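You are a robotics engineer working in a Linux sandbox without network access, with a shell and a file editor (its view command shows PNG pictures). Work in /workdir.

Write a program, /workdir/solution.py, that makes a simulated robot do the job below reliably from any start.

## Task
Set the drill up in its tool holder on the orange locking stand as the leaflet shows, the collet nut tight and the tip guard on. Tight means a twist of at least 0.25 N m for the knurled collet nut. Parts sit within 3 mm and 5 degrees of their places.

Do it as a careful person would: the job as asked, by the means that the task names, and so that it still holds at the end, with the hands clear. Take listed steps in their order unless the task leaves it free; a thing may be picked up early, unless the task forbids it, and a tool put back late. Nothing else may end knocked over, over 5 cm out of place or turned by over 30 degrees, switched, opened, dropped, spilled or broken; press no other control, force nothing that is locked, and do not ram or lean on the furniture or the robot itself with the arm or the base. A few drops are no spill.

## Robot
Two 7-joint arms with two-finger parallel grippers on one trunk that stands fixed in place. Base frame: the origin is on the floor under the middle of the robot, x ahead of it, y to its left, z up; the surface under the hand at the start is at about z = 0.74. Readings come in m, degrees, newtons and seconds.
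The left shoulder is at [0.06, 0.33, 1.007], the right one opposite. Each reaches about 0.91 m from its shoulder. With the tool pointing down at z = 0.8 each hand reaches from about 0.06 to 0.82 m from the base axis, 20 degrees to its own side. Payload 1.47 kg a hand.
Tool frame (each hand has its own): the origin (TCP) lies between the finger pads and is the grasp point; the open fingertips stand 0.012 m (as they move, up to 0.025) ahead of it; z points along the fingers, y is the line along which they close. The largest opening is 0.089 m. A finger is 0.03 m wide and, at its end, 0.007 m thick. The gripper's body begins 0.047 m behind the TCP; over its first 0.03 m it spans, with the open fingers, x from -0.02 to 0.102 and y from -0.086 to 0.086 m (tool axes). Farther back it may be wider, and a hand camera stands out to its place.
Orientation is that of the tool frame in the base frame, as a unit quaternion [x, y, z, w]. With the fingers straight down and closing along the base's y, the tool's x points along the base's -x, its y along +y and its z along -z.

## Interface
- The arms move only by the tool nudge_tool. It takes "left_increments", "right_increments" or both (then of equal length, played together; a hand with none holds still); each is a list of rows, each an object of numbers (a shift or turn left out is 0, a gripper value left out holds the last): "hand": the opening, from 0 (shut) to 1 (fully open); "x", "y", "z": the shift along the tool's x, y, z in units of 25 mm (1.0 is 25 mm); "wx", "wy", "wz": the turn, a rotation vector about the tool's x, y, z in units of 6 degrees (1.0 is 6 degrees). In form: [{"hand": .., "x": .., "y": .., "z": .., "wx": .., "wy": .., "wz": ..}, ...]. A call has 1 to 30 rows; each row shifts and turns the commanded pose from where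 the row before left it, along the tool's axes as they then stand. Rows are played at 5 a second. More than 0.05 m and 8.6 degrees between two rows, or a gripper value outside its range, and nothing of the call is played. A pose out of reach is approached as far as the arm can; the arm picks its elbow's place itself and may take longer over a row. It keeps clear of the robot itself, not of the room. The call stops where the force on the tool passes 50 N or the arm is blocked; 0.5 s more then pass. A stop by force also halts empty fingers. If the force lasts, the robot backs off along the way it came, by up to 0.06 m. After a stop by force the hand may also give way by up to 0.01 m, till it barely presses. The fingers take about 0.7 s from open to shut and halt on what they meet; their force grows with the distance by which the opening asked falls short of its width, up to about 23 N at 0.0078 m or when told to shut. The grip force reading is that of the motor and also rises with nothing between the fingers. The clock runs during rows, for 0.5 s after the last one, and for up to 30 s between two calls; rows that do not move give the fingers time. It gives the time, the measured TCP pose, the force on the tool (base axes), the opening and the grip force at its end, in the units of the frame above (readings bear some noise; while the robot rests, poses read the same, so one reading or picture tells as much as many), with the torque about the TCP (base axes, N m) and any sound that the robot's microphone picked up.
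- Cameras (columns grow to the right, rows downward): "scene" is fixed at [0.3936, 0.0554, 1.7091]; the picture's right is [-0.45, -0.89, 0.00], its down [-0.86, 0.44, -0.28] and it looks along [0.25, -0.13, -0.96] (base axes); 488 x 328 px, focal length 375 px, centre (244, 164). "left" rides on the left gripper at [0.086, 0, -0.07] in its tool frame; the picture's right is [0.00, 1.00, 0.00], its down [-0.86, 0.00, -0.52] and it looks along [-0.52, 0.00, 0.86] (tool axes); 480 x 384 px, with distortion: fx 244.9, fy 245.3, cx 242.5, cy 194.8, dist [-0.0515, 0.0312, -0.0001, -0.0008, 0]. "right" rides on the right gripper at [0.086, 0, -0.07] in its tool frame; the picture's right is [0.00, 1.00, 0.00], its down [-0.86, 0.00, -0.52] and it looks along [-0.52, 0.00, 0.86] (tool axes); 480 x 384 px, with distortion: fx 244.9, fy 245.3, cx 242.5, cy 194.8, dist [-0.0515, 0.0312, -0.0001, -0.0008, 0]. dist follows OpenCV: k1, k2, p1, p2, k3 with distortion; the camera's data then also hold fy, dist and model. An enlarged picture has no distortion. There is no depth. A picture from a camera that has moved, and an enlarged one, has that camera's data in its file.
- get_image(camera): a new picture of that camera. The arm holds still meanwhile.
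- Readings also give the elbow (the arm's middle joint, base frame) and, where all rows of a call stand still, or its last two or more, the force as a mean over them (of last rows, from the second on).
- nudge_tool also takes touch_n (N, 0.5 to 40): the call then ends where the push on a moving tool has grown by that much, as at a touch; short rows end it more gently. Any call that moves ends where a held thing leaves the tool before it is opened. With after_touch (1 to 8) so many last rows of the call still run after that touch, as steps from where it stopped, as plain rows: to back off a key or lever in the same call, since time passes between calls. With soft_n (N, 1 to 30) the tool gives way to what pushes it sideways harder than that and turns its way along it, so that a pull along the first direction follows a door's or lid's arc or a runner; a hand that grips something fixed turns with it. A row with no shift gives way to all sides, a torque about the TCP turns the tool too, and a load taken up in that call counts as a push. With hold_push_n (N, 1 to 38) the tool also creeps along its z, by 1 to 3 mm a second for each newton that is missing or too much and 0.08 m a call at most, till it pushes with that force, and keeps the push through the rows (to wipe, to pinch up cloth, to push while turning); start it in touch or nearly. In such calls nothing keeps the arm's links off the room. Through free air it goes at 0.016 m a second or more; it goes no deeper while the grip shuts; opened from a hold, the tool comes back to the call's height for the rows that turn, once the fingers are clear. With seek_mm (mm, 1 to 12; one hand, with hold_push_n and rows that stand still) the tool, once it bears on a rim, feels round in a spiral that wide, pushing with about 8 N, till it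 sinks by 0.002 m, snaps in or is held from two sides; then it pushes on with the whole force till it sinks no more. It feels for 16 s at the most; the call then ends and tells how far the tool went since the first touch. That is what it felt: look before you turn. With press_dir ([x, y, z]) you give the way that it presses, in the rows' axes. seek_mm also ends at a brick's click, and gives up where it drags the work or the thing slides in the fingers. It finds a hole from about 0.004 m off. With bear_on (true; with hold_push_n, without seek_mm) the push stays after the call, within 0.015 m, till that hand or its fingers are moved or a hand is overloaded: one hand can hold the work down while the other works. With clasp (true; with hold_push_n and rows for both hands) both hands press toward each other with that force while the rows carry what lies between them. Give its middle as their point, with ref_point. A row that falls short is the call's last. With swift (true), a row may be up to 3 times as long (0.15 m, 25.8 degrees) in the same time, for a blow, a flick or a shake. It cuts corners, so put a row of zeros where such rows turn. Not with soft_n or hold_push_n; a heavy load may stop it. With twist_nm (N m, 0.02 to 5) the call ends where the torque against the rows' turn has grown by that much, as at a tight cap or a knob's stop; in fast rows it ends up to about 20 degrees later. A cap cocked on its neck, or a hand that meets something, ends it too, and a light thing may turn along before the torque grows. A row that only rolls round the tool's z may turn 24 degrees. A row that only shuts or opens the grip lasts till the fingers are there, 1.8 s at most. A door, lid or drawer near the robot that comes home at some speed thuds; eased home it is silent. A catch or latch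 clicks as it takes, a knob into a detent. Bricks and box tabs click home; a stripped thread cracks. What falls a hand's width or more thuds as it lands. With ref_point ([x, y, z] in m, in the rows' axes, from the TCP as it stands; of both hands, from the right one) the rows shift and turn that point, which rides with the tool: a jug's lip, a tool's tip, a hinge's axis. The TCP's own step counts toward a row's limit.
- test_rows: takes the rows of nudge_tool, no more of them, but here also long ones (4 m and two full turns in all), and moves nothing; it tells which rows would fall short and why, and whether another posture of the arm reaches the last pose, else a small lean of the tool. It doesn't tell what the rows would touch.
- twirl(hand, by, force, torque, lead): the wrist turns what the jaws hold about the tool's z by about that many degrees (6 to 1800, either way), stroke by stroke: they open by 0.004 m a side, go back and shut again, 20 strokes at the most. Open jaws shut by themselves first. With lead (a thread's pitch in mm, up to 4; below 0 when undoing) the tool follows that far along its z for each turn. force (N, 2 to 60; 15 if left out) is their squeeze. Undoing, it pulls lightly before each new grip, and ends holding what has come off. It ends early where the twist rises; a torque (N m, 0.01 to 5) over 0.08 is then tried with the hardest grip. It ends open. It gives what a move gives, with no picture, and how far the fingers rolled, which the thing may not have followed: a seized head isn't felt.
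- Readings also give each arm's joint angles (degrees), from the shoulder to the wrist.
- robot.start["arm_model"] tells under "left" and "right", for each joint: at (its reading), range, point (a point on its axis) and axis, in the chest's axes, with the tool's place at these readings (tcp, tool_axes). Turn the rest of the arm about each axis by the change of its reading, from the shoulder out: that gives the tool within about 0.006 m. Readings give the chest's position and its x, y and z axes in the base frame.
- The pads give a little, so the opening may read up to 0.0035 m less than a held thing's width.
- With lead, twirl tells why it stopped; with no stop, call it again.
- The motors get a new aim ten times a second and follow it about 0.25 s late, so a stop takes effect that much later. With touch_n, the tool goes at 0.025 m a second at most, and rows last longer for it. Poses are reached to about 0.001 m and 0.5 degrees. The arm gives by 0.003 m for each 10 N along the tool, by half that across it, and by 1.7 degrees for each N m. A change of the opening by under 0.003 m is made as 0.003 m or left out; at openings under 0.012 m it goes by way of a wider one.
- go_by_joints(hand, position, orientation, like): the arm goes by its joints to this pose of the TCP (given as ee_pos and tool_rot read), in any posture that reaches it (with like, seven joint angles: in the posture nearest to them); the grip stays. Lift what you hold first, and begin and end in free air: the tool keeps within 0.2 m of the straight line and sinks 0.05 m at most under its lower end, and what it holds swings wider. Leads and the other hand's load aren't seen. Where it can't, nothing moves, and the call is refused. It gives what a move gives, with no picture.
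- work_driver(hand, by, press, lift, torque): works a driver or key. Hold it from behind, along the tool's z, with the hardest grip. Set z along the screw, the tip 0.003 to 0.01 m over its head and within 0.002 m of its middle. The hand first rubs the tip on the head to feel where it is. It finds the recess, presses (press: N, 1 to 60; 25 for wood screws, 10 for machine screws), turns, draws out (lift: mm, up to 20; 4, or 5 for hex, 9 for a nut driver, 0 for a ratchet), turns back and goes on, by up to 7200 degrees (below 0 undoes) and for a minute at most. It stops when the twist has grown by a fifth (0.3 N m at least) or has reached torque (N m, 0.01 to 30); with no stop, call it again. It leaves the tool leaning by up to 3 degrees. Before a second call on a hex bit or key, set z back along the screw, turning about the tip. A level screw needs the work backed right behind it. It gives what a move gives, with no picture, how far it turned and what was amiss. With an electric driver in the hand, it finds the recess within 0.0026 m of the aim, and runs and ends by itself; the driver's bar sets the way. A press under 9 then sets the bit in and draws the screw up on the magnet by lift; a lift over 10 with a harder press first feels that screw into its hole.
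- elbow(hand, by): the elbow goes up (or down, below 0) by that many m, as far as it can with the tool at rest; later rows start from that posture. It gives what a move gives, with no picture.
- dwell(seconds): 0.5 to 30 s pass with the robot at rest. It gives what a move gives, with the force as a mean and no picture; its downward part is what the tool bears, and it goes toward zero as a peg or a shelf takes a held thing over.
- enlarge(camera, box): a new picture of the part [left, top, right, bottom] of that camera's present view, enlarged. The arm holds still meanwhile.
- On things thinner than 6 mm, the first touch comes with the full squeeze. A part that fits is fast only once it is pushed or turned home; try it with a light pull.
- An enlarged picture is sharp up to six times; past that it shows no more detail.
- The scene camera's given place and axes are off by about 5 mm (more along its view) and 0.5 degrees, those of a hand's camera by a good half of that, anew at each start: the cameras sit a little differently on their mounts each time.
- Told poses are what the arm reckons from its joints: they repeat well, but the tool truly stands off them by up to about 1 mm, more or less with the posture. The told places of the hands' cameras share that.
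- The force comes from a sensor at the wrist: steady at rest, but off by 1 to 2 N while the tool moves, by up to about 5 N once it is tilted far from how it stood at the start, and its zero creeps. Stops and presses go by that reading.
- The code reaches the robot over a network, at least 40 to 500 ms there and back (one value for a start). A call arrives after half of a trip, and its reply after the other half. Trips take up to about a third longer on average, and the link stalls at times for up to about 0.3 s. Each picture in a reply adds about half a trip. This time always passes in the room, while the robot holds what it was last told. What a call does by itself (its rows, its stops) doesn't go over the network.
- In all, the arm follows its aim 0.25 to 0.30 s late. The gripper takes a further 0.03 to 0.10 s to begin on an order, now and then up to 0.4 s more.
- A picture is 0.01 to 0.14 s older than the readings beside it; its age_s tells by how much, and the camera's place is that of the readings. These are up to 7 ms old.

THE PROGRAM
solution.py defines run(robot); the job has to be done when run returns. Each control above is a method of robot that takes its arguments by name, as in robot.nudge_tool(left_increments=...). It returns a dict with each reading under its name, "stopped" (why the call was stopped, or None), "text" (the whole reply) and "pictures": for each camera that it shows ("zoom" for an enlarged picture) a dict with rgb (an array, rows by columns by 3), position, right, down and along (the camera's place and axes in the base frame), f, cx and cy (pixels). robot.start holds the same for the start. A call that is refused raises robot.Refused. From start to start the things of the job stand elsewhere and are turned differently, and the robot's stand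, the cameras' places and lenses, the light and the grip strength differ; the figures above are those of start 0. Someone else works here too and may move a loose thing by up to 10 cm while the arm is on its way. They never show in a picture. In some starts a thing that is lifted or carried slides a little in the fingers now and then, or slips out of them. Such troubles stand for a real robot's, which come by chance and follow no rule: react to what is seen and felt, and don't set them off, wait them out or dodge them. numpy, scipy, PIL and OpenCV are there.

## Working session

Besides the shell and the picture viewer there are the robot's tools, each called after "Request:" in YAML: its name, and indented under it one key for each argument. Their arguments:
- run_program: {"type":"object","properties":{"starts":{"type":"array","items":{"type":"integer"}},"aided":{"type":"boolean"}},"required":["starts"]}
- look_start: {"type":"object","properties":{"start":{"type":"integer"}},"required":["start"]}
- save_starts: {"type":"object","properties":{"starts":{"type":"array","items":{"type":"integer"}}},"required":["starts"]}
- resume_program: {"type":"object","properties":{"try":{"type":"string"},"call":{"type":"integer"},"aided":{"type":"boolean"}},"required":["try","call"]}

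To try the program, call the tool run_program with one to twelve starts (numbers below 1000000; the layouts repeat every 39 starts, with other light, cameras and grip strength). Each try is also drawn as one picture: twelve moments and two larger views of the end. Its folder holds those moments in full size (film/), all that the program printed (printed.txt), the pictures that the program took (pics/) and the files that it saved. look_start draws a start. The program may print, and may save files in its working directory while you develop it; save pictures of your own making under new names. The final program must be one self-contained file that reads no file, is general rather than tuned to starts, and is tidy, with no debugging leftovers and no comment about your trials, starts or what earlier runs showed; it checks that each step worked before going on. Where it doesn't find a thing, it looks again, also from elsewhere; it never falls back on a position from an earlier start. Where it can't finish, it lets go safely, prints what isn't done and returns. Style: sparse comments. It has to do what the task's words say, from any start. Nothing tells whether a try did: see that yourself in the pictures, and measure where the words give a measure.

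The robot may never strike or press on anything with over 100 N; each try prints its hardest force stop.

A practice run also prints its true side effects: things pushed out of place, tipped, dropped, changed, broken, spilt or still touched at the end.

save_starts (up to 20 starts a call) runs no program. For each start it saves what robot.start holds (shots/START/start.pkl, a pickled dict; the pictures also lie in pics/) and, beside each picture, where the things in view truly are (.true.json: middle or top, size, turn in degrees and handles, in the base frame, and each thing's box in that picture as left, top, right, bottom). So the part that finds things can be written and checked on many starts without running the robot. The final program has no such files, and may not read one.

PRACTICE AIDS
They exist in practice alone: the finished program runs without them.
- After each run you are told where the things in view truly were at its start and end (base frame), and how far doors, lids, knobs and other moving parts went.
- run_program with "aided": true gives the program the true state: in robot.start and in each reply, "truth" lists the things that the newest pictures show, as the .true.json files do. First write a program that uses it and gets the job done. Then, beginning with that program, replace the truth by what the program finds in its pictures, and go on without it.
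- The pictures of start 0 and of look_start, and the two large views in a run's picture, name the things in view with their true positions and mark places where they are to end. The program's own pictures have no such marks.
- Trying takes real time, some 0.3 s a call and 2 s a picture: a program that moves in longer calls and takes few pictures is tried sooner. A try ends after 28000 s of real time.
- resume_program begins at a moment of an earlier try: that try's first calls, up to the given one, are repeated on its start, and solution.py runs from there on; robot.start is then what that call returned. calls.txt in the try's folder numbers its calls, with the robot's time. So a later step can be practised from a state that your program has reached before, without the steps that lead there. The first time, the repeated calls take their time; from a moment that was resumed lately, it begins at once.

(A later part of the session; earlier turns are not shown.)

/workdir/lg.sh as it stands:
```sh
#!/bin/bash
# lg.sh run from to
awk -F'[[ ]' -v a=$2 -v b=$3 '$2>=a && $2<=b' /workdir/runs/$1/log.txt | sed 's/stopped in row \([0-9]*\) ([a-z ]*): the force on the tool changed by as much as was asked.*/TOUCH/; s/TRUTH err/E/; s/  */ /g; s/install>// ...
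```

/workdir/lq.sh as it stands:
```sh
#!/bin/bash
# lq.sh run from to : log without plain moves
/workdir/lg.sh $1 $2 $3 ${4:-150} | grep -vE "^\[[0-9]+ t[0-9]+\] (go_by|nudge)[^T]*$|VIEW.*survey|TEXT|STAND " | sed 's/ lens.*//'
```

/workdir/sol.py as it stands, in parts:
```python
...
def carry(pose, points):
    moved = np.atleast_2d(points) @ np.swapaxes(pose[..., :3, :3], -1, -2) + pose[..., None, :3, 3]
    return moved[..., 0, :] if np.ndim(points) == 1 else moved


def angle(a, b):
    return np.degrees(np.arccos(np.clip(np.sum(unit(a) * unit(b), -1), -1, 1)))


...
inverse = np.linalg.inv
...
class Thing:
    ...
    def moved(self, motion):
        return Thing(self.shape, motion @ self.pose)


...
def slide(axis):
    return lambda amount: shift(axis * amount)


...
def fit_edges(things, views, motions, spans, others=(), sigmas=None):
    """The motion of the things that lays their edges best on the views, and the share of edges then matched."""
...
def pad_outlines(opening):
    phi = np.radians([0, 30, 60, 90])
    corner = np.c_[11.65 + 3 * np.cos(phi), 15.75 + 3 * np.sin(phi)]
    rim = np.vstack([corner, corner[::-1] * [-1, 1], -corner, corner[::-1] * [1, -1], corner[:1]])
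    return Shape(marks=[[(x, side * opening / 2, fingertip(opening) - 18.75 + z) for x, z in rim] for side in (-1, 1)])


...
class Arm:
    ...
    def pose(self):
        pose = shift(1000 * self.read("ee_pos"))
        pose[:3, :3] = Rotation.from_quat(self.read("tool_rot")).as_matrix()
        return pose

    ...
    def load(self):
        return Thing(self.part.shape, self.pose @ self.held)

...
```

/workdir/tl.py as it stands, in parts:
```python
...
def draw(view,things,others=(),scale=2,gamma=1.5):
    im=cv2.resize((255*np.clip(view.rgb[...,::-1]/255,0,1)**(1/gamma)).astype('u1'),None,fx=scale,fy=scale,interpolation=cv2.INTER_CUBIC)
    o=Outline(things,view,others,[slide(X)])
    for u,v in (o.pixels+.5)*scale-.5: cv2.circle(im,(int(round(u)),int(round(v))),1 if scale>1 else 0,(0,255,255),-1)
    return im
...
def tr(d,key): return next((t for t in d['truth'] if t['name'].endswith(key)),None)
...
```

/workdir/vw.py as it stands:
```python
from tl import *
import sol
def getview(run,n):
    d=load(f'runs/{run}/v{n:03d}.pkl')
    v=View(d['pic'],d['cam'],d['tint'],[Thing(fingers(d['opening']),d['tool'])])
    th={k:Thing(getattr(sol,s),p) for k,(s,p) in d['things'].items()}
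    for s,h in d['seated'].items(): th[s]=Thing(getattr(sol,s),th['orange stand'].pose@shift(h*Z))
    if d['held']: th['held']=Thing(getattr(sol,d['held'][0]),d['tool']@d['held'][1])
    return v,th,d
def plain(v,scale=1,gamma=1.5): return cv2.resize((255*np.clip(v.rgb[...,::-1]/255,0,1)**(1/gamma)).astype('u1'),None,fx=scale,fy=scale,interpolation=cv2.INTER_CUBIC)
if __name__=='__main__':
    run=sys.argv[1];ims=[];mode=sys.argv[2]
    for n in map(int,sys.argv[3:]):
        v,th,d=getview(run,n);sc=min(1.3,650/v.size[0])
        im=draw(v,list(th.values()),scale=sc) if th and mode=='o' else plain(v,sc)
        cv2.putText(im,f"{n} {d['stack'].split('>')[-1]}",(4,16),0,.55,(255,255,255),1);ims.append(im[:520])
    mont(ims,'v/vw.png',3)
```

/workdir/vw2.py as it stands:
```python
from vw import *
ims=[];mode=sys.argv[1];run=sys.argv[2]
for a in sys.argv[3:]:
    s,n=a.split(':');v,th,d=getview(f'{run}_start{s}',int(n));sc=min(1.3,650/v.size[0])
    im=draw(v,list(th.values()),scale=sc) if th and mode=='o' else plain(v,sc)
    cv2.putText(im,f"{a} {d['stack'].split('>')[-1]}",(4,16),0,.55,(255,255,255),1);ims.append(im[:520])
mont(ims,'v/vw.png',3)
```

View /workdir/v/a.png

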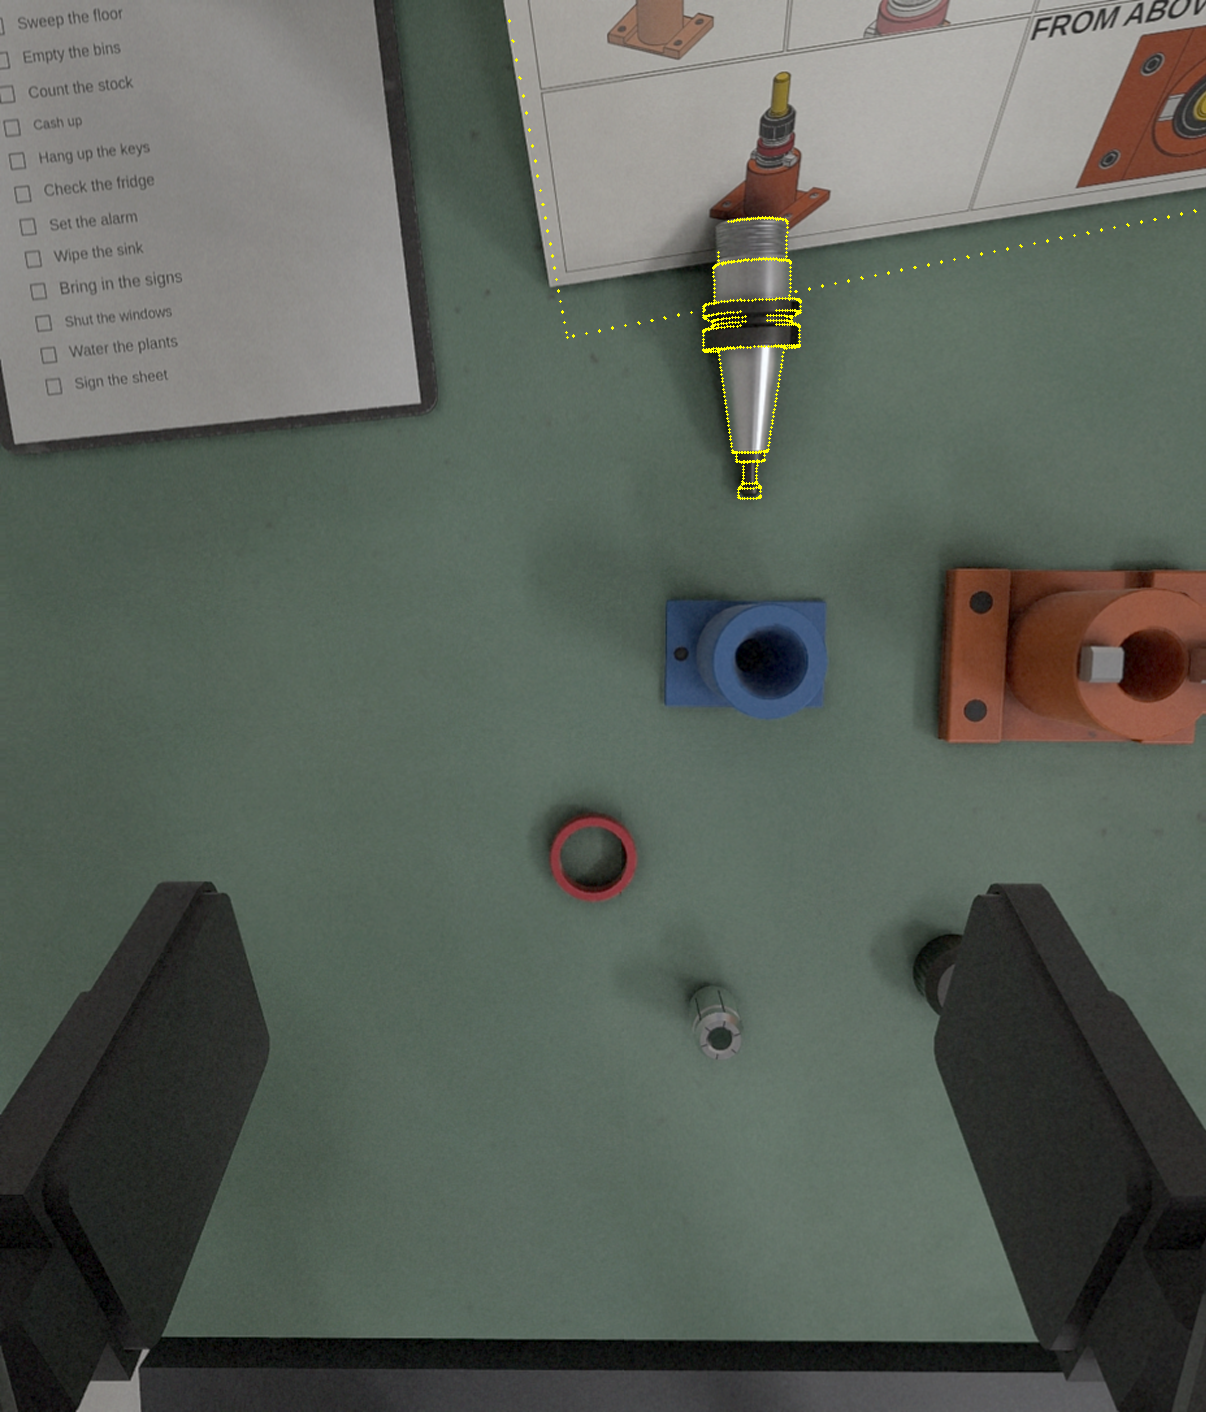

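```bash
cd /workdir && for s in 2 14; do echo "=== $s"; ./lq.sh 014_start$s 0 3000 150 | grep -nE "nut|NUT|TROUBLE" | grep -v "VIEW" | tail -22; done
```

```text
=== 2
189:[833 t1202] EXAMINE 108 NUT [ 639. -290.3 774.5] ax [ 0 100 -6] E [ 462. -391.3 21.5] tilt 169 est 93.2 d [-6.5 2.2 13.1] 180deg q0.39 4s
190:[833 t1202] PLAN collet nut right cost 8.8/3.3/2.7 lean -60 tip [-6.9 -0. 13. ] tilt 35 open 54.6 0.1s
192:[838 t1214] EXAMINE 109 NUT [ 651.3 -281.6 761.4] ax [-100 0 0] E [ 474.3 -382.6 8.4] tilt 169 est 90.0 d [ 12.3 8.7 -13.1] 90deg q0.28 4s
193:[856 t1229] FIND collet nut None 9.3s
194:[872 t1248] FIND collet nut None 8.2s
195:[888 t1266] FIND collet nut None 8.0s
196:[904 t1285] FIND collet nut None 0.5s
197:[904 t1285] FIND collet nut None 25.0s
198:[904 t1285] TROUBLE take the collet nut is not to be seen
201:[925 t1327] FIND collet nut None 9.9s
202:[941 t1348] FIND collet nut None 8.2s
203:[957 t1366] FIND collet nut None 7.6s
204:[973 t1385] FIND collet nut None 0.5s
205:[973 t1385] FIND collet nut NUT [ 632.3 -220.7 761.4] ax [-100 0 0] E [ 455.3 -321.7 8.4] tilt 169 est 90.0 23.1s
206:[973 t1385] PLAN collet nut right cost 9.5/3.8/2.7 lean -70 tip [-7.5 -0. 11.3] tilt 20 open 54.6 4.3s
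208:[979 t1423] EXAMINE 127 NUT [ 651. -259.1 761.4] ax [-100 0 0] E [ 474. -360.1 8.4] tilt 169 est 90.0 d [ 18.7 -38.4 0. ] 0deg q0.43 3s
209:[979 t1423] PLAN none collet nut 0.5s
210:[979 t1423] PLAN none collet nut 0.6s
211:[979 t1423] TROUBLE rearrange the collet nut cannot be grasped where it is
212:[979 t1423] PLAN none collet nut 0.5s
213:[979 t1423] PLAN none collet nut 0.6s
214:[979 t1423] TROUBLE rearrange the collet nut cannot be grasped where it is
=== 14
241:[785 t1300] PLAN collet nut left cost 12.8/5.8/4.5 lean -70 tip [-7.5 -0. 20.3] tilt 20 open 54.6 4.2s
243:[792 t1343] EXAMINE 109 NUT [ 641.6 -155. 762.6] ax [ 0 -100 10] E [ 390.6 -413. 9.6] tilt 0 est 84.5 d [ 7. -48.1 1.2] 169deg q0.29 3s
244:[810 t1357] FIND collet nut None 10.9s
245:[826 t1378] FIND collet nut None 9.1s
246:[842 t1399] FIND collet nut None 7.7s
247:[858 t1418] FIND collet nut None 4.2s
248:[858 t1418] FIND collet nut NUT [ 890.8 -576.5 761.4] ax [65 76 0] E [ 639.8 -834.5 8.4] tilt 0 est 90.0 29.0s
249:[858 t1418] PLAN none collet nut 1.9s
250:[858 t1418] PLAN none collet nut 1.9s
251:[858 t1418] TROUBLE rearrange the collet nut cannot be grasped where it is
252:[858 t1418] PLAN none collet nut 1.8s
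253:[858 t1418] PLAN none collet nut 1.9s
254:[858 t1418] TROUBLE rearrange the collet nut cannot be grasped where it is
255:[858 t1418] PLAN none collet nut 1.6s
256:[858 t1418] PLAN none collet nut 1.8s
257:[858 t1418] TROUBLE rearrange the collet nut cannot be grasped where it is
258:[858 t1418] PLAN none collet nut 1.7s
259:[858 t1418] PLAN none collet nut 1.9s
260:[858 t1418] TROUBLE rearrange the collet nut cannot be grasped where it is
261:[858 t1418] PLAN none collet nut 1.9s
262:[858 t1418] PLAN none collet nut 2.1s
263:[858 t1418] TROUBLE rearrange the collet nut cannot be grasped where it is
```

```bash
cd /workdir && ./lq.sh 014_start8 255 520 150 | grep -v VIEW.*aim | head -70
```

```text
[258 t366] LOAD COLLET [ 630.9 -101.5 896.4] ax [ 0 0 100] E [ 0.9 -0.5 0.4] tilt 0 est 0.1 d [-0.2 -0. 0.2] 0.0deg
[258 t366] STATION cost 3.1 [617.5 -89.7 896.5] fall 8.0 [ 30. 49. 6. 112. -5. -60. -3.]
[260 t370] LOWER True
[267 t380] VIEW 36 check>height_of>look_at_stand left
[267 t380] HEIGHT_OF 104.08552031833348
[267 t380] PLAN drill right cost 4.3/1.6/1.8 lean 0 tip [ 0. -0. 50.] tilt 0 open 24 2.7s
[274 t393] VIEW 37 take>look_closely right
[274 t393] RECHECK failed drill rack
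[274 t393] EXAMINE 37 DRILL [ 689.4 -275.7 786.5] ax [ 0 0 100] E [-0.6 -0.7 0.5] tilt 0 est 0.0 d [ 2.9 -1.5 0. ] 0deg q0.55 0s
[274 t393] PLAN drill right cost 3.5/1.6/0.9 lean 0 tip [ 0. -0. 50.] tilt 0 open 24 0.2s
[279 t400] DROP drill from [ 689. -276. 811.7]
[282 t404] TROUBLE take>lift the drill left the fingers
[285 t406] VIEW 38 recover>check>height_of>look_at_stand right
[285 t406] HEIGHT_OF None
[303 t417] PLAN drill right cost 4.0/1.6/1.4 lean 0 tip [ 0. -0. 50.] tilt 0 open 24 1.5s
[308 t426] VIEW 41 take>look_closely right
[308 t426] RECHECK failed drill rack
[308 t426] EXAMINE 41 DRILL [ 689.2 -275.9 786.5] ax [ 0 0 100] E [-0.8 -0.9 0.5] tilt 0 est 0.0 d [ 2.7 -1.7 0. ] 0deg q0.48 0s
[308 t426] PLAN drill right cost 3.5/1.6/0.9 lean 0 tip [ 0. -0. 50.] tilt 0 open 24 0.1s
[313 t434] STATION cost 0.9 [ 628.2 -100.1 919.1] fall 0.0 [16. 30. 8. 84. -4. 66. 4.]
[316 t437] LOAD DRILL [ 610.6 -107.7 971.8] ax [77 28 58] E [-18.4 -7.7 20.8] tilt 0 est 54.8 d [-54.3 -0. -38.8] 54.9deg
[316 t437] STATION cost 4.6 [627.8 -98.8 909.4] fall 0.0 [ -5. 43. 14. 78. 44. 80. -120.]
[319 t442] LOAD DRILL [ 627.8 -100.3 950.3] ax [ 0 0 100] E [ 8.8 -26.3 -5.7] tilt 55 est 0.1 d [-0.8 0. 0.8] 0.0deg
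[323 t446] LOAD DRILL [628.4 -99.4 930.9] ax [ 0 0 100] E [ 9.4 -26.4 -6.1] tilt 55 est 0.1 d [-0.2 0. 0.4] 0.1deg
[323 t446] STATION cost 3.3 [628.3 -98.1 910.8] fall 0.0 [ -4. 43. 13. 78. 45. 81. -120.]
[326 t453] LOWER True
[331 t459] VIEW 45 check>height_of>look_at_stand right
[331 t459] HEIGHT_OF None
[331 t459] TROUBLE install the drill is not in its place
[333 t461] VIEW 46 recover>check>height_of>look_at_stand right
[333 t461] HEIGHT_OF None
[350 t470] RECHECK failed drill
[350 t470] FIND drill DRILL [563.1 2.4 745.9] ax [-65 76 0] E [-3.9 0.4 -0.1] tilt 90 est 90.0 2.5s
[350 t470] PLAN drill left cost 15.2/9.6/2.6 lean -90 tip [-4. -0. 74.] tilt 0 open 24 2.6s
[355 t483] VIEW 49 take>look_closely left
[355 t483] EXAMINE 49 DRILL [566.6 1.8 745.9] ax [-64 77 0] E [-0.4 -0.2 -0.1] tilt 90 est 90.0 d [ 3.4 -0.6 0. ] 0deg q0.40 2s
[355 t483] PLAN drill left cost 17.2/12.7/1.6 lean -90 tip [-4. -0. 82.] tilt 0 open 24 4.1s
[360 t494] STATION cost 2.9 [634.6 -81.3 926.4] fall 0.0 [ 2. 67. 27. 58. 65. 82. 60.]
[366 t501] LOAD DRILL [ 627.4 -100.8 951.9] ax [ 0 0 100] E [-0.6 -0.8 -0.1] tilt 0 est 0.1 d [0.2 0. 0.3] 0.2deg
[366 t501] TROUBLE insert>line_up>aim>measure_stand the stand is not seen from nearby
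[367 t504] STATION cost 2.4 [379.9 54.8 769.6] fall 3.0 [ 31. 13. 9. 139. -4. 28. -16.]
[370 t514] nudge l [381.3 54. 766.3] F [-0.3, 0.4, 0.7] w12.0 {'touch_n': 3.5} TOUCH
[372 t517] PLAN drill left cost 12.1/8.1/0.8 lean -90 tip [-4. -0. 66.] tilt 0 open 24 1.9s
[375 t520] VIEW 51 take>look_closely left
[375 t520] EXAMINE 51 DRILL [401.2 19.2 745.9] ax [-50 87 0] E [ 0.2 -0.8 -0.1] tilt 90 est 90.0 d [ 1.2 -0.8 0. ] 0deg q0.38 1s
[375 t520] PLAN drill left cost 12.1/8.1/0.8 lean -90 tip [-4. -0. 66.] tilt 0 open 24 0.0s
[380 t529] STATION cost 3.2 [ 606.5 -104.6 910. ] fall 0.0 [ 58. 44. -3. 95. -107. 73. -38.]
[385 t535] LOAD DRILL [ 625.9 -101.8 949.5] ax [ 7 1 100] E [-1.1 -0.8 -0.5] tilt 0 est 3.8 d [ 1.8 0. -4.6] 3.7deg
[389 t539] LOAD DRILL [641.8 -98.6 929.9] ax [ 0 0 100] E [-1.2 -0.6 -3.1] tilt 4 est 0.2 d [ 1.8 -0. 0.5] 0.4deg
[395 t544] LOAD DRILL [640. -98.5 933.1] ax [ 0 -1 100] E [-1. -0.5 -0.9] tilt 3 est 0.4 d [-1.8 0. 0.5] 0.2deg
[396 t545] STATION none
[398 t548] nudge l [ 624.3 -100. 938. ] F [2.1, -0.7, 6.3] w12.0 {'touch_n': 5} TOUCH
[398 t548] LOWER False
[399 t550] STATION none
[399 t550] TROUBLE insert>approach the drill cannot be put down the way it is held
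[400 t552] STATION cost 1.9 [387.9 41. 767.3] fall 0.0 [ 32. 17. 9. 133. -6. 34. -14.]
[403 t561] nudge l [387.8 40.6 769.9] F [-0.5, 0.1, 0.0] w12.0 {'touch_n': 3.5} TOUCH
[405 t564] PLAN drill left cost 12.1/8.1/0.8 lean -90 tip [-4. -0. 66.] tilt 0 open 24 1.8s
[408 t568] VIEW 55 take>look_closely left
[408 t568] EXAMINE 55 DRILL [399.2 20.9 745.9] ax [-49 87 0] E [ 0.2 -1.1 -0.1] tilt 90 est 90.0 d [-0.8 0.9 0. ] 0deg q0.40 1s
[408 t568] PLAN drill left cost 12.1/8.1/0.8 lean -90 tip [-4. -0. 66.] tilt 0 open 24 0.0s
[413 t577] STATION cost 3.2 [624. -99.7 909.2] fall 0.0 [ 58. 46. -6. 93. -107. 70. -38.]
[418 t583] LOAD DRILL [644.8 -95.8 952.7] ax [ 0 0 100] E [ 0.8 -0.8 0.7] tilt 0 est 0.3 d [-0. -0. 0.3] 0.2deg
[424 t590] LOAD DRILL [640.5 -96. 929.5] ax [ 9 1 100] E [-1.5 -1. -1.5] tilt 0 est 5.1 d [ 1.6 0. -5.5] 5.4deg
[428 t593] LOAD DRILL [648.1 -99.7 934.8] ax [ 0 0 100] E [-0.9 -0.7 1.8] tilt 5 est 0.2 d [-3. 0. 0.2] 0.1deg
[430 t595] STATION none
[433 t600] nudge l [626.8 -96.7 913.7] F [2.0, -0.5, 7.0] w12.0 {'touch_n': 5} TOUCH
[433 t600] LOWER False
[434 t603] STATION none
[434 t603] TROUBLE insert>approach the drill cannot be put down the way it is held
```

```bash
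cd /workdir && export OMP_NUM_THREADS=1 OPENBLAS_NUM_THREADS=1 && cat > x1.py <<'E'
from vw import *
import sol
KEY={"HOLDER": "holder", "RING": "ring", "COLLET": "collet", "DRILL": "bit", "NUT": "nut", "GUARD": "guard"}
rows=[]
for run in sorted(glob.glob('runs/012*'))+sorted(glob.glob('runs/014*')):
    last=None
    for f in sorted(glob.glob(f'{run}/v*.pkl')):
        d=load(f)
        if not d['held']: last=None; continue
        if d['held'][0]==last: continue
        last=d['held'][0];T=tr(d,KEY[last])
        th=Thing(getattr(sol,last),d['tool']@d['held'][1])
        if not T: print(f,'no truth');continue
        e=np.array(T['centre'])*1e3-th.middle
        rows.append((last,run[5:],int(f[-7:-4]),np.linalg.norm(e),e.round(1),T['tilt'],round(float(angle(d['tool'][:3,2],-Z)))))
for r in sorted(rows):
    if r[3]>3 or r[5]>3: print(*r[:3],r[4],'tilt',r[5],'lean',r[6])
print(len(rows))
E
python3 x1.py
```

```text
DRILL 014_start17 40 [ 0.6  0.5 -5.4] tilt 2 lean 90
DRILL 014_start17 42 [ 0.2 -0.9 -4.7] tilt 0 lean 91
DRILL 014_start17 48 [-0.6 -0.4 -3.3] tilt 0 lean 90
GUARD 014_start19 48 [  5.   -2.5 -32.9] tilt 16 lean 1
HOLDER 012_start0 6 [ 0.2 -0.4  0.2] tilt 90 lean 22
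HOLDER 012_start1 6 [  4.8  -7.6 -20.6] tilt 48 lean 28
HOLDER 012_start10 6 [0.7 5.9 0.1] tilt 16 lean 60
HOLDER 012_start11 6 [-0.2  0.4 -0.6] tilt 90 lean 23
HOLDER 014_start0 14 [0.4 6.8 0.8] tilt 17 lean 60
HOLDER 014_start0 20 [-0.5  2.  -6.4] tilt 5 lean 45
HOLDER 014_start14 10 [-0.5  3.2 -2.7] tilt 4 lean 45
HOLDER 014_start14 24 [-0.  -0.9 -3.5] tilt 0 lean 45
HOLDER 014_start17 10 [-0.6 -0.8  4.9] tilt 0 lean 70
HOLDER 014_start18 15 [-0.2 -2.1 -2.4] tilt 2 lean 70
HOLDER 014_start2 14 [ 5.3 15.4  2.9] tilt 36 lean 70
RING 014_start16 41 [-0.5  1.4  2.8] tilt 0 lean 0
RING 014_start2 27 [0.  0.1 3.1] tilt 0 lean 0
117
```

```bash
cd /workdir && grep -n "VIEW 4[5-9]\|VIEW 5" runs/014_start19/log.txt | head; ./lg.sh 014_start19 395 440 140 | head -60; cat runs/014_start19/printed.txt
```

```text
23:[24 t52] VIEW 5 install>take>look_closely right lens [ 85.2  -0.9 -66.6]
339:[329 t494] VIEW 45 tighten>look_at_stand left lens [ 88.9  -0.8 -71.2]
350:[339 t616] VIEW 46 tighten>height_of>look_at_stand left lens [ 88.9  -0.8 -71.2]
359:[346 t633] VIEW 47 install>take>look_closely right lens [ 85.2  -0.9 -66.6]
373:[357 t648] VIEW 48 install>insert>line_up>aim right lens [ 85.2  -0.9 -66.6]
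383:[365 t667] VIEW 49 install>take>look_closely right lens [ 85.2  -0.9 -66.6]
393:[373 t678] VIEW 50 install>insert>line_up>aim right lens [ 85.2  -0.9 -66.6]
399:[378 t684] VIEW 51 install>insert>line_up>aim right lens [ 85.2  -0.9 -66.6]
410:[386 t698] VIEW 52 install>check>height_of>look_at_stand right lens [ 85.2  -0.9 -66.6]
practice drop of the tool holder; trying again
practice drop of the marking ring; trying again
practice drop of the collet; trying again
practice drop of the drill; trying again
practice drop of the collet nut; trying again
the tip guard is not seen in the fingers; trying again
The drill is set up. real 1347 s
```

```bash
cd /workdir && export OMP_NUM_THREADS=1 && python3 vw2.py o 014 19:48 8:42 8:50 8:52 17:40 0:40
```

```text
(no output)
```

View /workdir/v/vw.png

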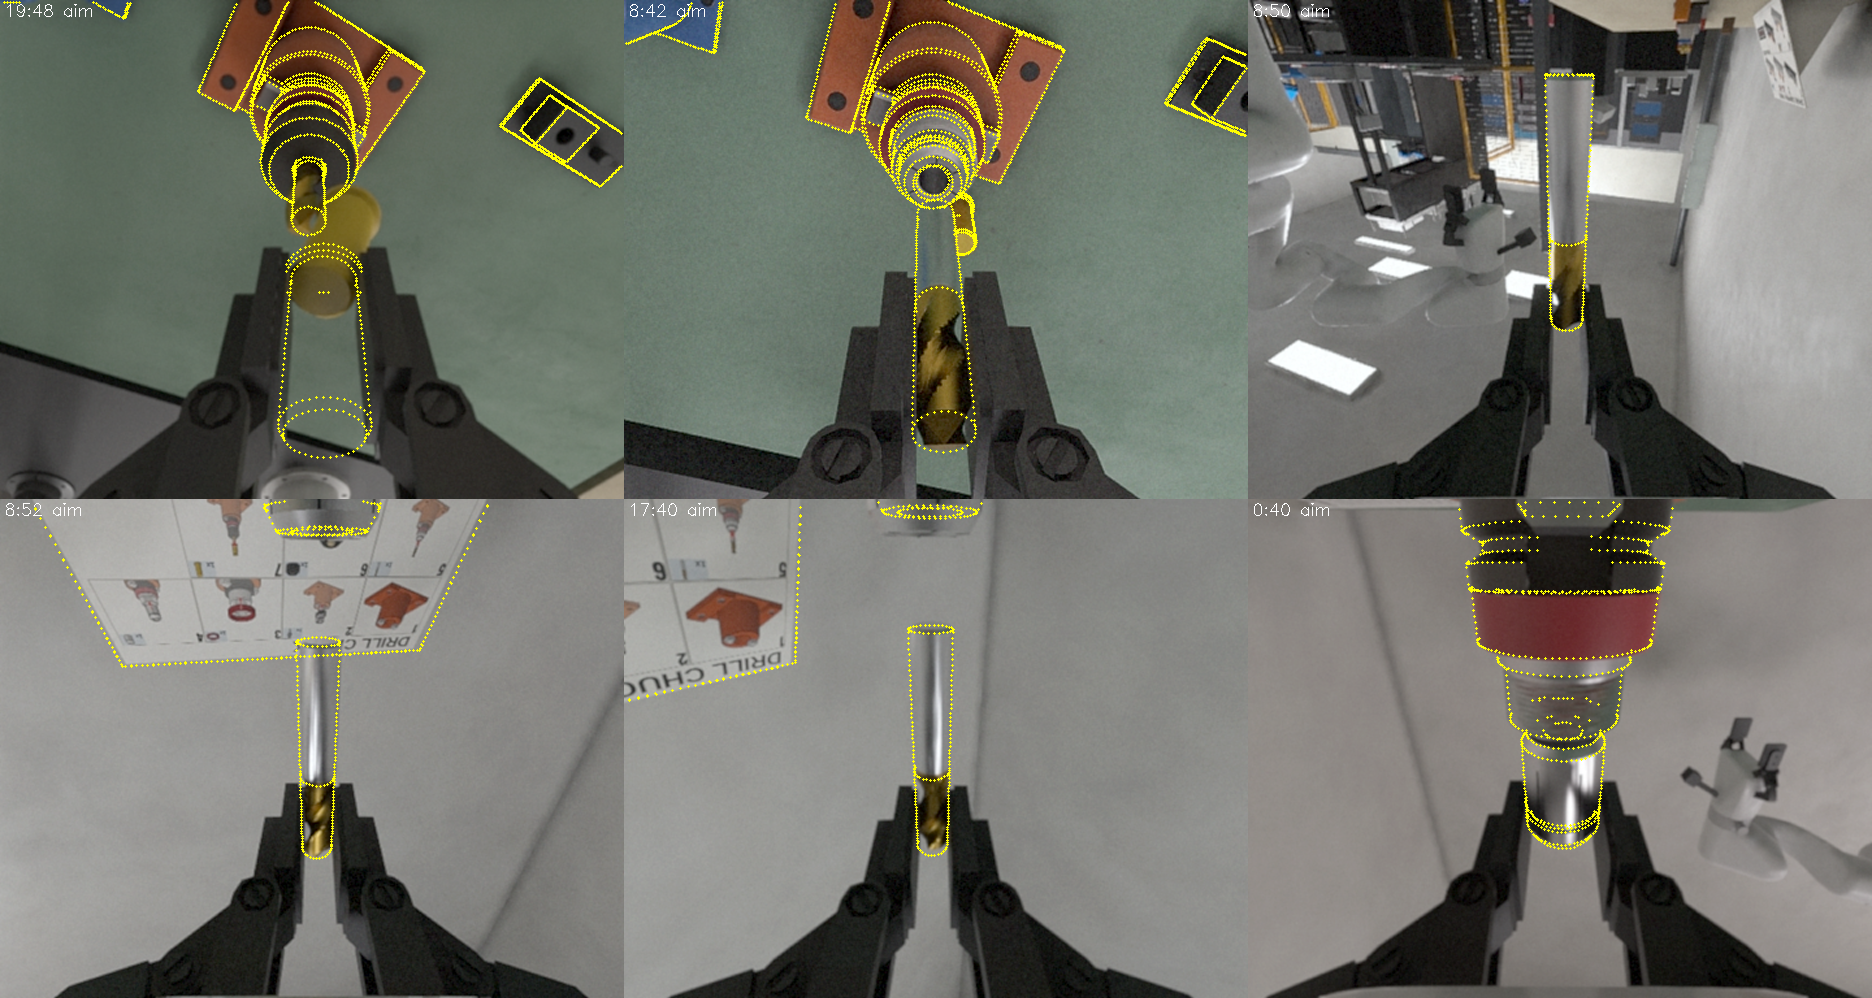

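```bash
cd /workdir && n=$(grep "VIEW 40 " runs/014_start17/log.txt | sed 's/\[\([0-9]*\).*/\1/'); ./lg.sh 014_start17 $((n-10)) $((n+22)) 150; grep "lens" runs/014_start17/log.txt | sed 's/.*\(left\|right\)/\1/' | sort | uniq -c; grep "STAND" runs/014_start17/log.txt | cut -c1-70 | tr '\n' ';' | cut -c1-2500
```

```text
[272 t413] nudge l [391.6 -64.1 828.8] F [0.1, -0.1, 0.2] w24.0 
[273 t415] nudge l [391.3 -64.6 788.4] F [0.2, -0.2, 0.4] w24.0 {'touch_n': 4} 
[274 t416] nudge l [391.8 -63.7 788.6] F [0.2, -0.1, 0.4] w24.0 {'touch_n': 4} 
[275 t417] nudge l [391.3 -62.8 768.6] F [0.3, -0.2, 0.5] w24.0 {'touch_n': 4} 
[276 t418] nudge l [391.4 -62.8 768.8] F [0.2, 0.0, 0.6] w12.2 
[277 t421] nudge l [391.5 -63.5 878.5] F [0.4, 0.0, -0.4] w12.2 
[277 t421] STATION cost 2.4 [565.3 133.8 910.1] fall 0.0 [ 50. 37. -1. 108. -82. 95. -34.]
[278 t423] go_by l [475.7 74.1 906.4] F [0.0, 1.1, -1.1] w12.2 
[279 t424] go_by l [ 565.2 134. 1065.4] F [0.2, 0.3, -0.4] w12.2 
[280 t425] go_by l [565.3 133.8 974.7] F [-0.2, 0.6, -0.6] w12.2 
[282 t426] VIEW 40 insert>line_up>aim left lens [ 81.2 2.2 -67.2]
[282 t426] LOAD DRILL [577.3 148.2 949.9] ax [ 6 8 100] E [-1.7 -1.8 3.9] tilt 2 est 5.6 d [ 1.2 0. -5.8] 5.5deg
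[282 t426] TROUBLE insert>line_up>aim>measure_stand the stand is not seen from nearby
[283 t430] nudge l [ 565. 133.6 1085.5] F [0.0, 0.4, -0.6] w12.2 
[283 t430] STATION cost 2.1 [388.5 -40. 770.6] fall 3.0 [ 36. 26. 13. 117. -10. 43. -4.]
[284 t431] go_by l [472.5 82. 886. ] F [0.1, 1.1, -0.9] w12.2 
[285 t433] go_by l [388.5 -39.7 817.2] F [0.4, 0.0, -0.4] w12.2 
[286 t438] nudge l [388.2 -39.7 770.3] F [0.1, 0.0, -0.4] w12.2 {'touch_n': 3.5} TOUCH
[287 t439] nudge l [388.1 -39.6 770.3] F [0.5, 0.0, 0.4] w23.7 
[288 t441] nudge l [390.9 -44.7 830.6] F [0.3, 0.0, 0.1] w23.7 
[288 t441] PLAN drill left cost 11.5/8.1/1.0 lean -90 tip [-4. -0. 66.] tilt 0 open 24 2.5s
[289 t443] go_by l [388.1 -39.7 827.1] F [0.2, 0.0, 0.1] w23.7 
[291 t444] VIEW 41 take>look_closely left lens [ 81.2 2.2 -67.2]
[291 t444] EXAMINE 41 DRILL [402.7 -56.4 745.9] ax [-66 75 0] E [ 2.7 6.6 -0.1] tilt 90 est 90.0 d [2.7 3.6 0. ] 11deg q0.31 1s
[291 t444] PLAN drill left cost 11.4/8.1/0.9 lean -90 tip [-4. -0. 66.] tilt 0 open 24 0.1s
[292 t447] nudge l [387.7 -38.3 826.6] F [0.2, -0.1, 0.3] w23.7 
[293 t449] nudge l [386.5 -38.5 786.1] F [0.1, 0.0, 0.2] w23.7 {'touch_n': 4} 
[294 t450] nudge l [387.8 -39.1 766.5] F [0.1, 0.0, 0.2] w23.7 {'touch_n': 4} 
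[295 t451] nudge l [387.8 -39. 766.5] F [0.2, 0.0, 0.5] w11.5 
[296 t454] nudge l [387.8 -38.7 876.8] F [0.2, 0.1, -0.5] w11.5 
[296 t454] STATION cost 2.4 [565.6 134.3 909.4] fall 0.0 [ 52. 37. -4. 108. -81. 93. -34.]
[297 t456] go_by l [469.2 87.7 900.8] F [0.1, 1.2, -1.1] w11.5 
[298 t457] go_by l [ 565.9 134.6 1065.1] F [0.0, 0.4, -0.4] w11.5 
[299 t458] go_by l [565.9 134.2 974.3] F [0.0, 0.5, -0.3] w11.5 
[301 t459] VIEW 42 insert>line_up>aim left lens [ 81.2 2.2 -67.2]
[301 t459] LOAD DRILL [578.9 150. 950.8] ax [ -1 -1 100] E [-0.1 1. 3.8] tilt 0 est 0.6 d [0.9 0. 0.3] 0.2deg
[301 t459] TROUBLE insert>line_up>aim>measure_stand the stand is not seen from nearby
[302 t463] nudge l [ 565.6 135. 1084.1] F [0.0, 0.4, -0.6] w12.2 
[302 t463] STATION cost 2.2 [388.1 -39.3 769.5] fall 3.0 [ 34. 24. 15. 123. -10. 35. -4.]
[303 t464] go_by l [469.6 79.5 875. ] F [-0.2, 1.3, -0.9] w12.2 
[304 t466] go_by l [387.7 -39.8 816.2] F [0.1, 0.2, -0.1] w12.2 
     41 left lens [ 81.2   2.2 -67.2]
      1 left lens [ 85.7   0.  -69.8]
      5 right lens [ 84.6  -2.2 -63.8]
      1 right lens [ 86.6  -0.4 -69.8]
[18 t12] FIND orange stand STAND [578.4 149.4 783. ] ax [  0   0 100] ;[18 t12] FIND blue stand OTHER_STAND [577.7 318.6 779. ] ax [  0   0 1;[35 t68] STAND [577.5 149.6] d [-0.9  0.1];[66 t122] STAND [580.7 149.7] d [3.2 0.1];[70 t129] STAND [580.3 149.7] d [-0.4  0. ];[83 t152] STAND [577.8 148.1] d [-2.5 -1.6];[97 t172] STAND [577.5 150.4] d [-0.2  2.3];[128 t201] STAND [577.2 150.5] d [-0.3  0.1];[132 t205] STAND [577.2 150.8] d [0.  0.2];[140 t216] STAND [577.1 151.4] d [-0.1  0.6];[157 t249] STAND [577.1 150.9] d [ 0.1 -0.5];[187 t289] STAND [577.1 150.3] d [-0.1 -0.7];[190 t293] STAND [577.1 150.3] d [0.1 0. ];[197 t302] STAND [577.6 149.9] d [ 0.4 -0.4];[213 t328] STAND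 [577.9 151.3] d [0.3 1.5];[244 t364] STAND [577.4 150.9] d [-0.5 -0.5];[249 t369] STAND [577.3 150.9] d [-0.1  0. ];[253 t374] STAND [579.2 151.2] d [1.9 0.3];[256 t377] STAND [578.8 150.1] d [-0.4 -1.1];
```

```bash
cd /workdir && export OMP_NUM_THREADS=1 && cat > x1.py <<'E'
from vw import *
ims=[]
for run in sorted(glob.glob('runs/014*'))+sorted(glob.glob('runs/012*')):
    out=[]
    for n in (1,3):
        v,th,d=getview(run[5:],n);v.blockers=[]
        T=d['tool'];lens=carry(inverse(T),v.eye)
        pads=Thing(pad_outlines(d['opening']),T)
        m,q=fit_edges([pads],[v],[slide(a) for a in T[:3,:3].T],[10,10,12])
        dl=-m[:3,3]@T[:3,:3]
        ax=T[:3,:3].T@v.pose[:3,:3]
        out.append(f"{d['hand']} {(dl@ax).round(1)} q{q:.2f} w{d['opening']:.1f} f{v.focal:.0f}")
        if run.endswith('014_start17'):
            im=draw(v,[pads.moved(m)],scale=2,gamma=2.2);ims.append(im[1300:2150:1,:][::2,::2] if 0 else im[1300:2150])
    print(run[5:],*out,sep=' | ')
cv2.imwrite('v/a.png',np.vstack([i[:,:min(j.shape[1] for j in ims)] for i in ims]))
E
python3 x1.py
```

```text
014_start0 | left [-2.7 -0.3 -1.1] q0.66 w88.8 f694 | right [-0.8  3.4  2. ] q0.64 w88.8 f694
014_start1 | left [-0.9  0.3  3.4] q0.65 w88.8 f694 | right [-2.1  1.8  0.4] q0.67 w88.8 f694
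014_start10 | left [-0.7  1.  -0.1] q0.62 w88.8 f694 | right [ 4.5 -0.8 -2.3] q0.63 w88.8 f694
014_start13 | left [3.8 1.4 0.3] q0.60 w88.7 f694 | right [-0.9 -0.2 -0.7] q0.64 w88.7 f694
014_start14 | left [3.7 1.3 2. ] q0.66 w88.9 f694 | right [3.  0.7 9.1] q0.67 w88.9 f694
014_start15 | left [ 1.3 -1.1  0.4] q0.58 w88.7 f694 | right [1.4 2.5 4.9] q0.61 w88.7 f694
014_start16 | left [-2.1 -0.4  1.9] q0.63 w88.8 f694 | right [-1.6 -1.3  1.4] q0.59 w88.8 f694
014_start17 | left [2.2 2.6 4.6] q0.45 w89.0 f694 | right [-1.9 -1.4  6.2] q0.67 w89.0 f694
014_start18 | left [3.3 0.1 3.7] q0.63 w88.8 f694 | right [-4.6 -0.2  2.1] q0.68 w88.8 f694
014_start19 | left [-0.9 -1.  -2.3] q0.68 w88.7 f694 | right [-0.7 -1.1  3. ] q0.61 w88.7 f694
014_start2 | left [-1.  -0.1 -1.3] q0.59 w88.8 f694 | right [-1.5  0.2 -1.5] q0.60 w88.8 f694
014_start8 | left [-1.2  1.1  2.2] q0.62 w88.8 f694 | right [-4.2  1.6  4.7] q0.63 w88.8 f694
012_start0 | left [-2.5 -0.1 -1.2] q0.67 w88.8 f694 | right [-0.5  3.2  2.1] q0.63 w88.8 f694
012_start1 | left [-0.8  0.3  3.4] q0.65 w88.8 f694 | right [-2.2  1.9  0.4] q0.67 w88.8 f694
012_start10 | left [-0.7  0.8 -0. ] q0.64 w88.8 f694 | right [ 4.3 -0.8 -2.3] q0.63 w88.8 f694
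012_start11 | left [-1.1 -0.8 -0.2] q0.61 w88.9 f694 | right [ 1.7 -0.9  3.2] q0.65 w88.9 f694
012_start12 | left [-2.5 -2.4 -1.8] q0.63 w88.9 f694 | right [ 0.5 -0.6 -2.3] q0.61 w88.9 f694
012_start2 | left [-1.2 -0.1 -1.2] q0.59 w88.8 f694 | right [-1.6  0.1 -1.5] q0.60 w88.8 f694
012_start3 | left [-1.7  0.6  2. ] q0.60 w88.7 f694 | right [ 1.6  2.  -0.5] q0.66 w88.7 f694
012_start4 | left [ 0.6  2.8 -5.8] q0.64 w88.8 f694 | right [ 0.1 -3.5  4.8] q0.61 w88.8 f694
012_start5 | left [ 4.4 -0.3 -1.3] q0.59 w88.9 f694 | right [0.4 0.9 3.9] q0.66 w88.9 f694
012_start6 | left [ 0.9 -0.1 -0.6] q0.58 w88.8 f694 | right [0.  1.  4.9] q0.67 w88.8 f694
012_start7 | left [-3.6 -1.2 -3.5] q0.61 w88.8 f694 | right [3.1 0.2 3.1] q0.65 w88.8 f694
012_start9 | left [-2.1  2.8 -6.3] q0.68 w88.8 f694 | right [-1.7 -1.4  4.9] q0.57 w88.8 f694
```

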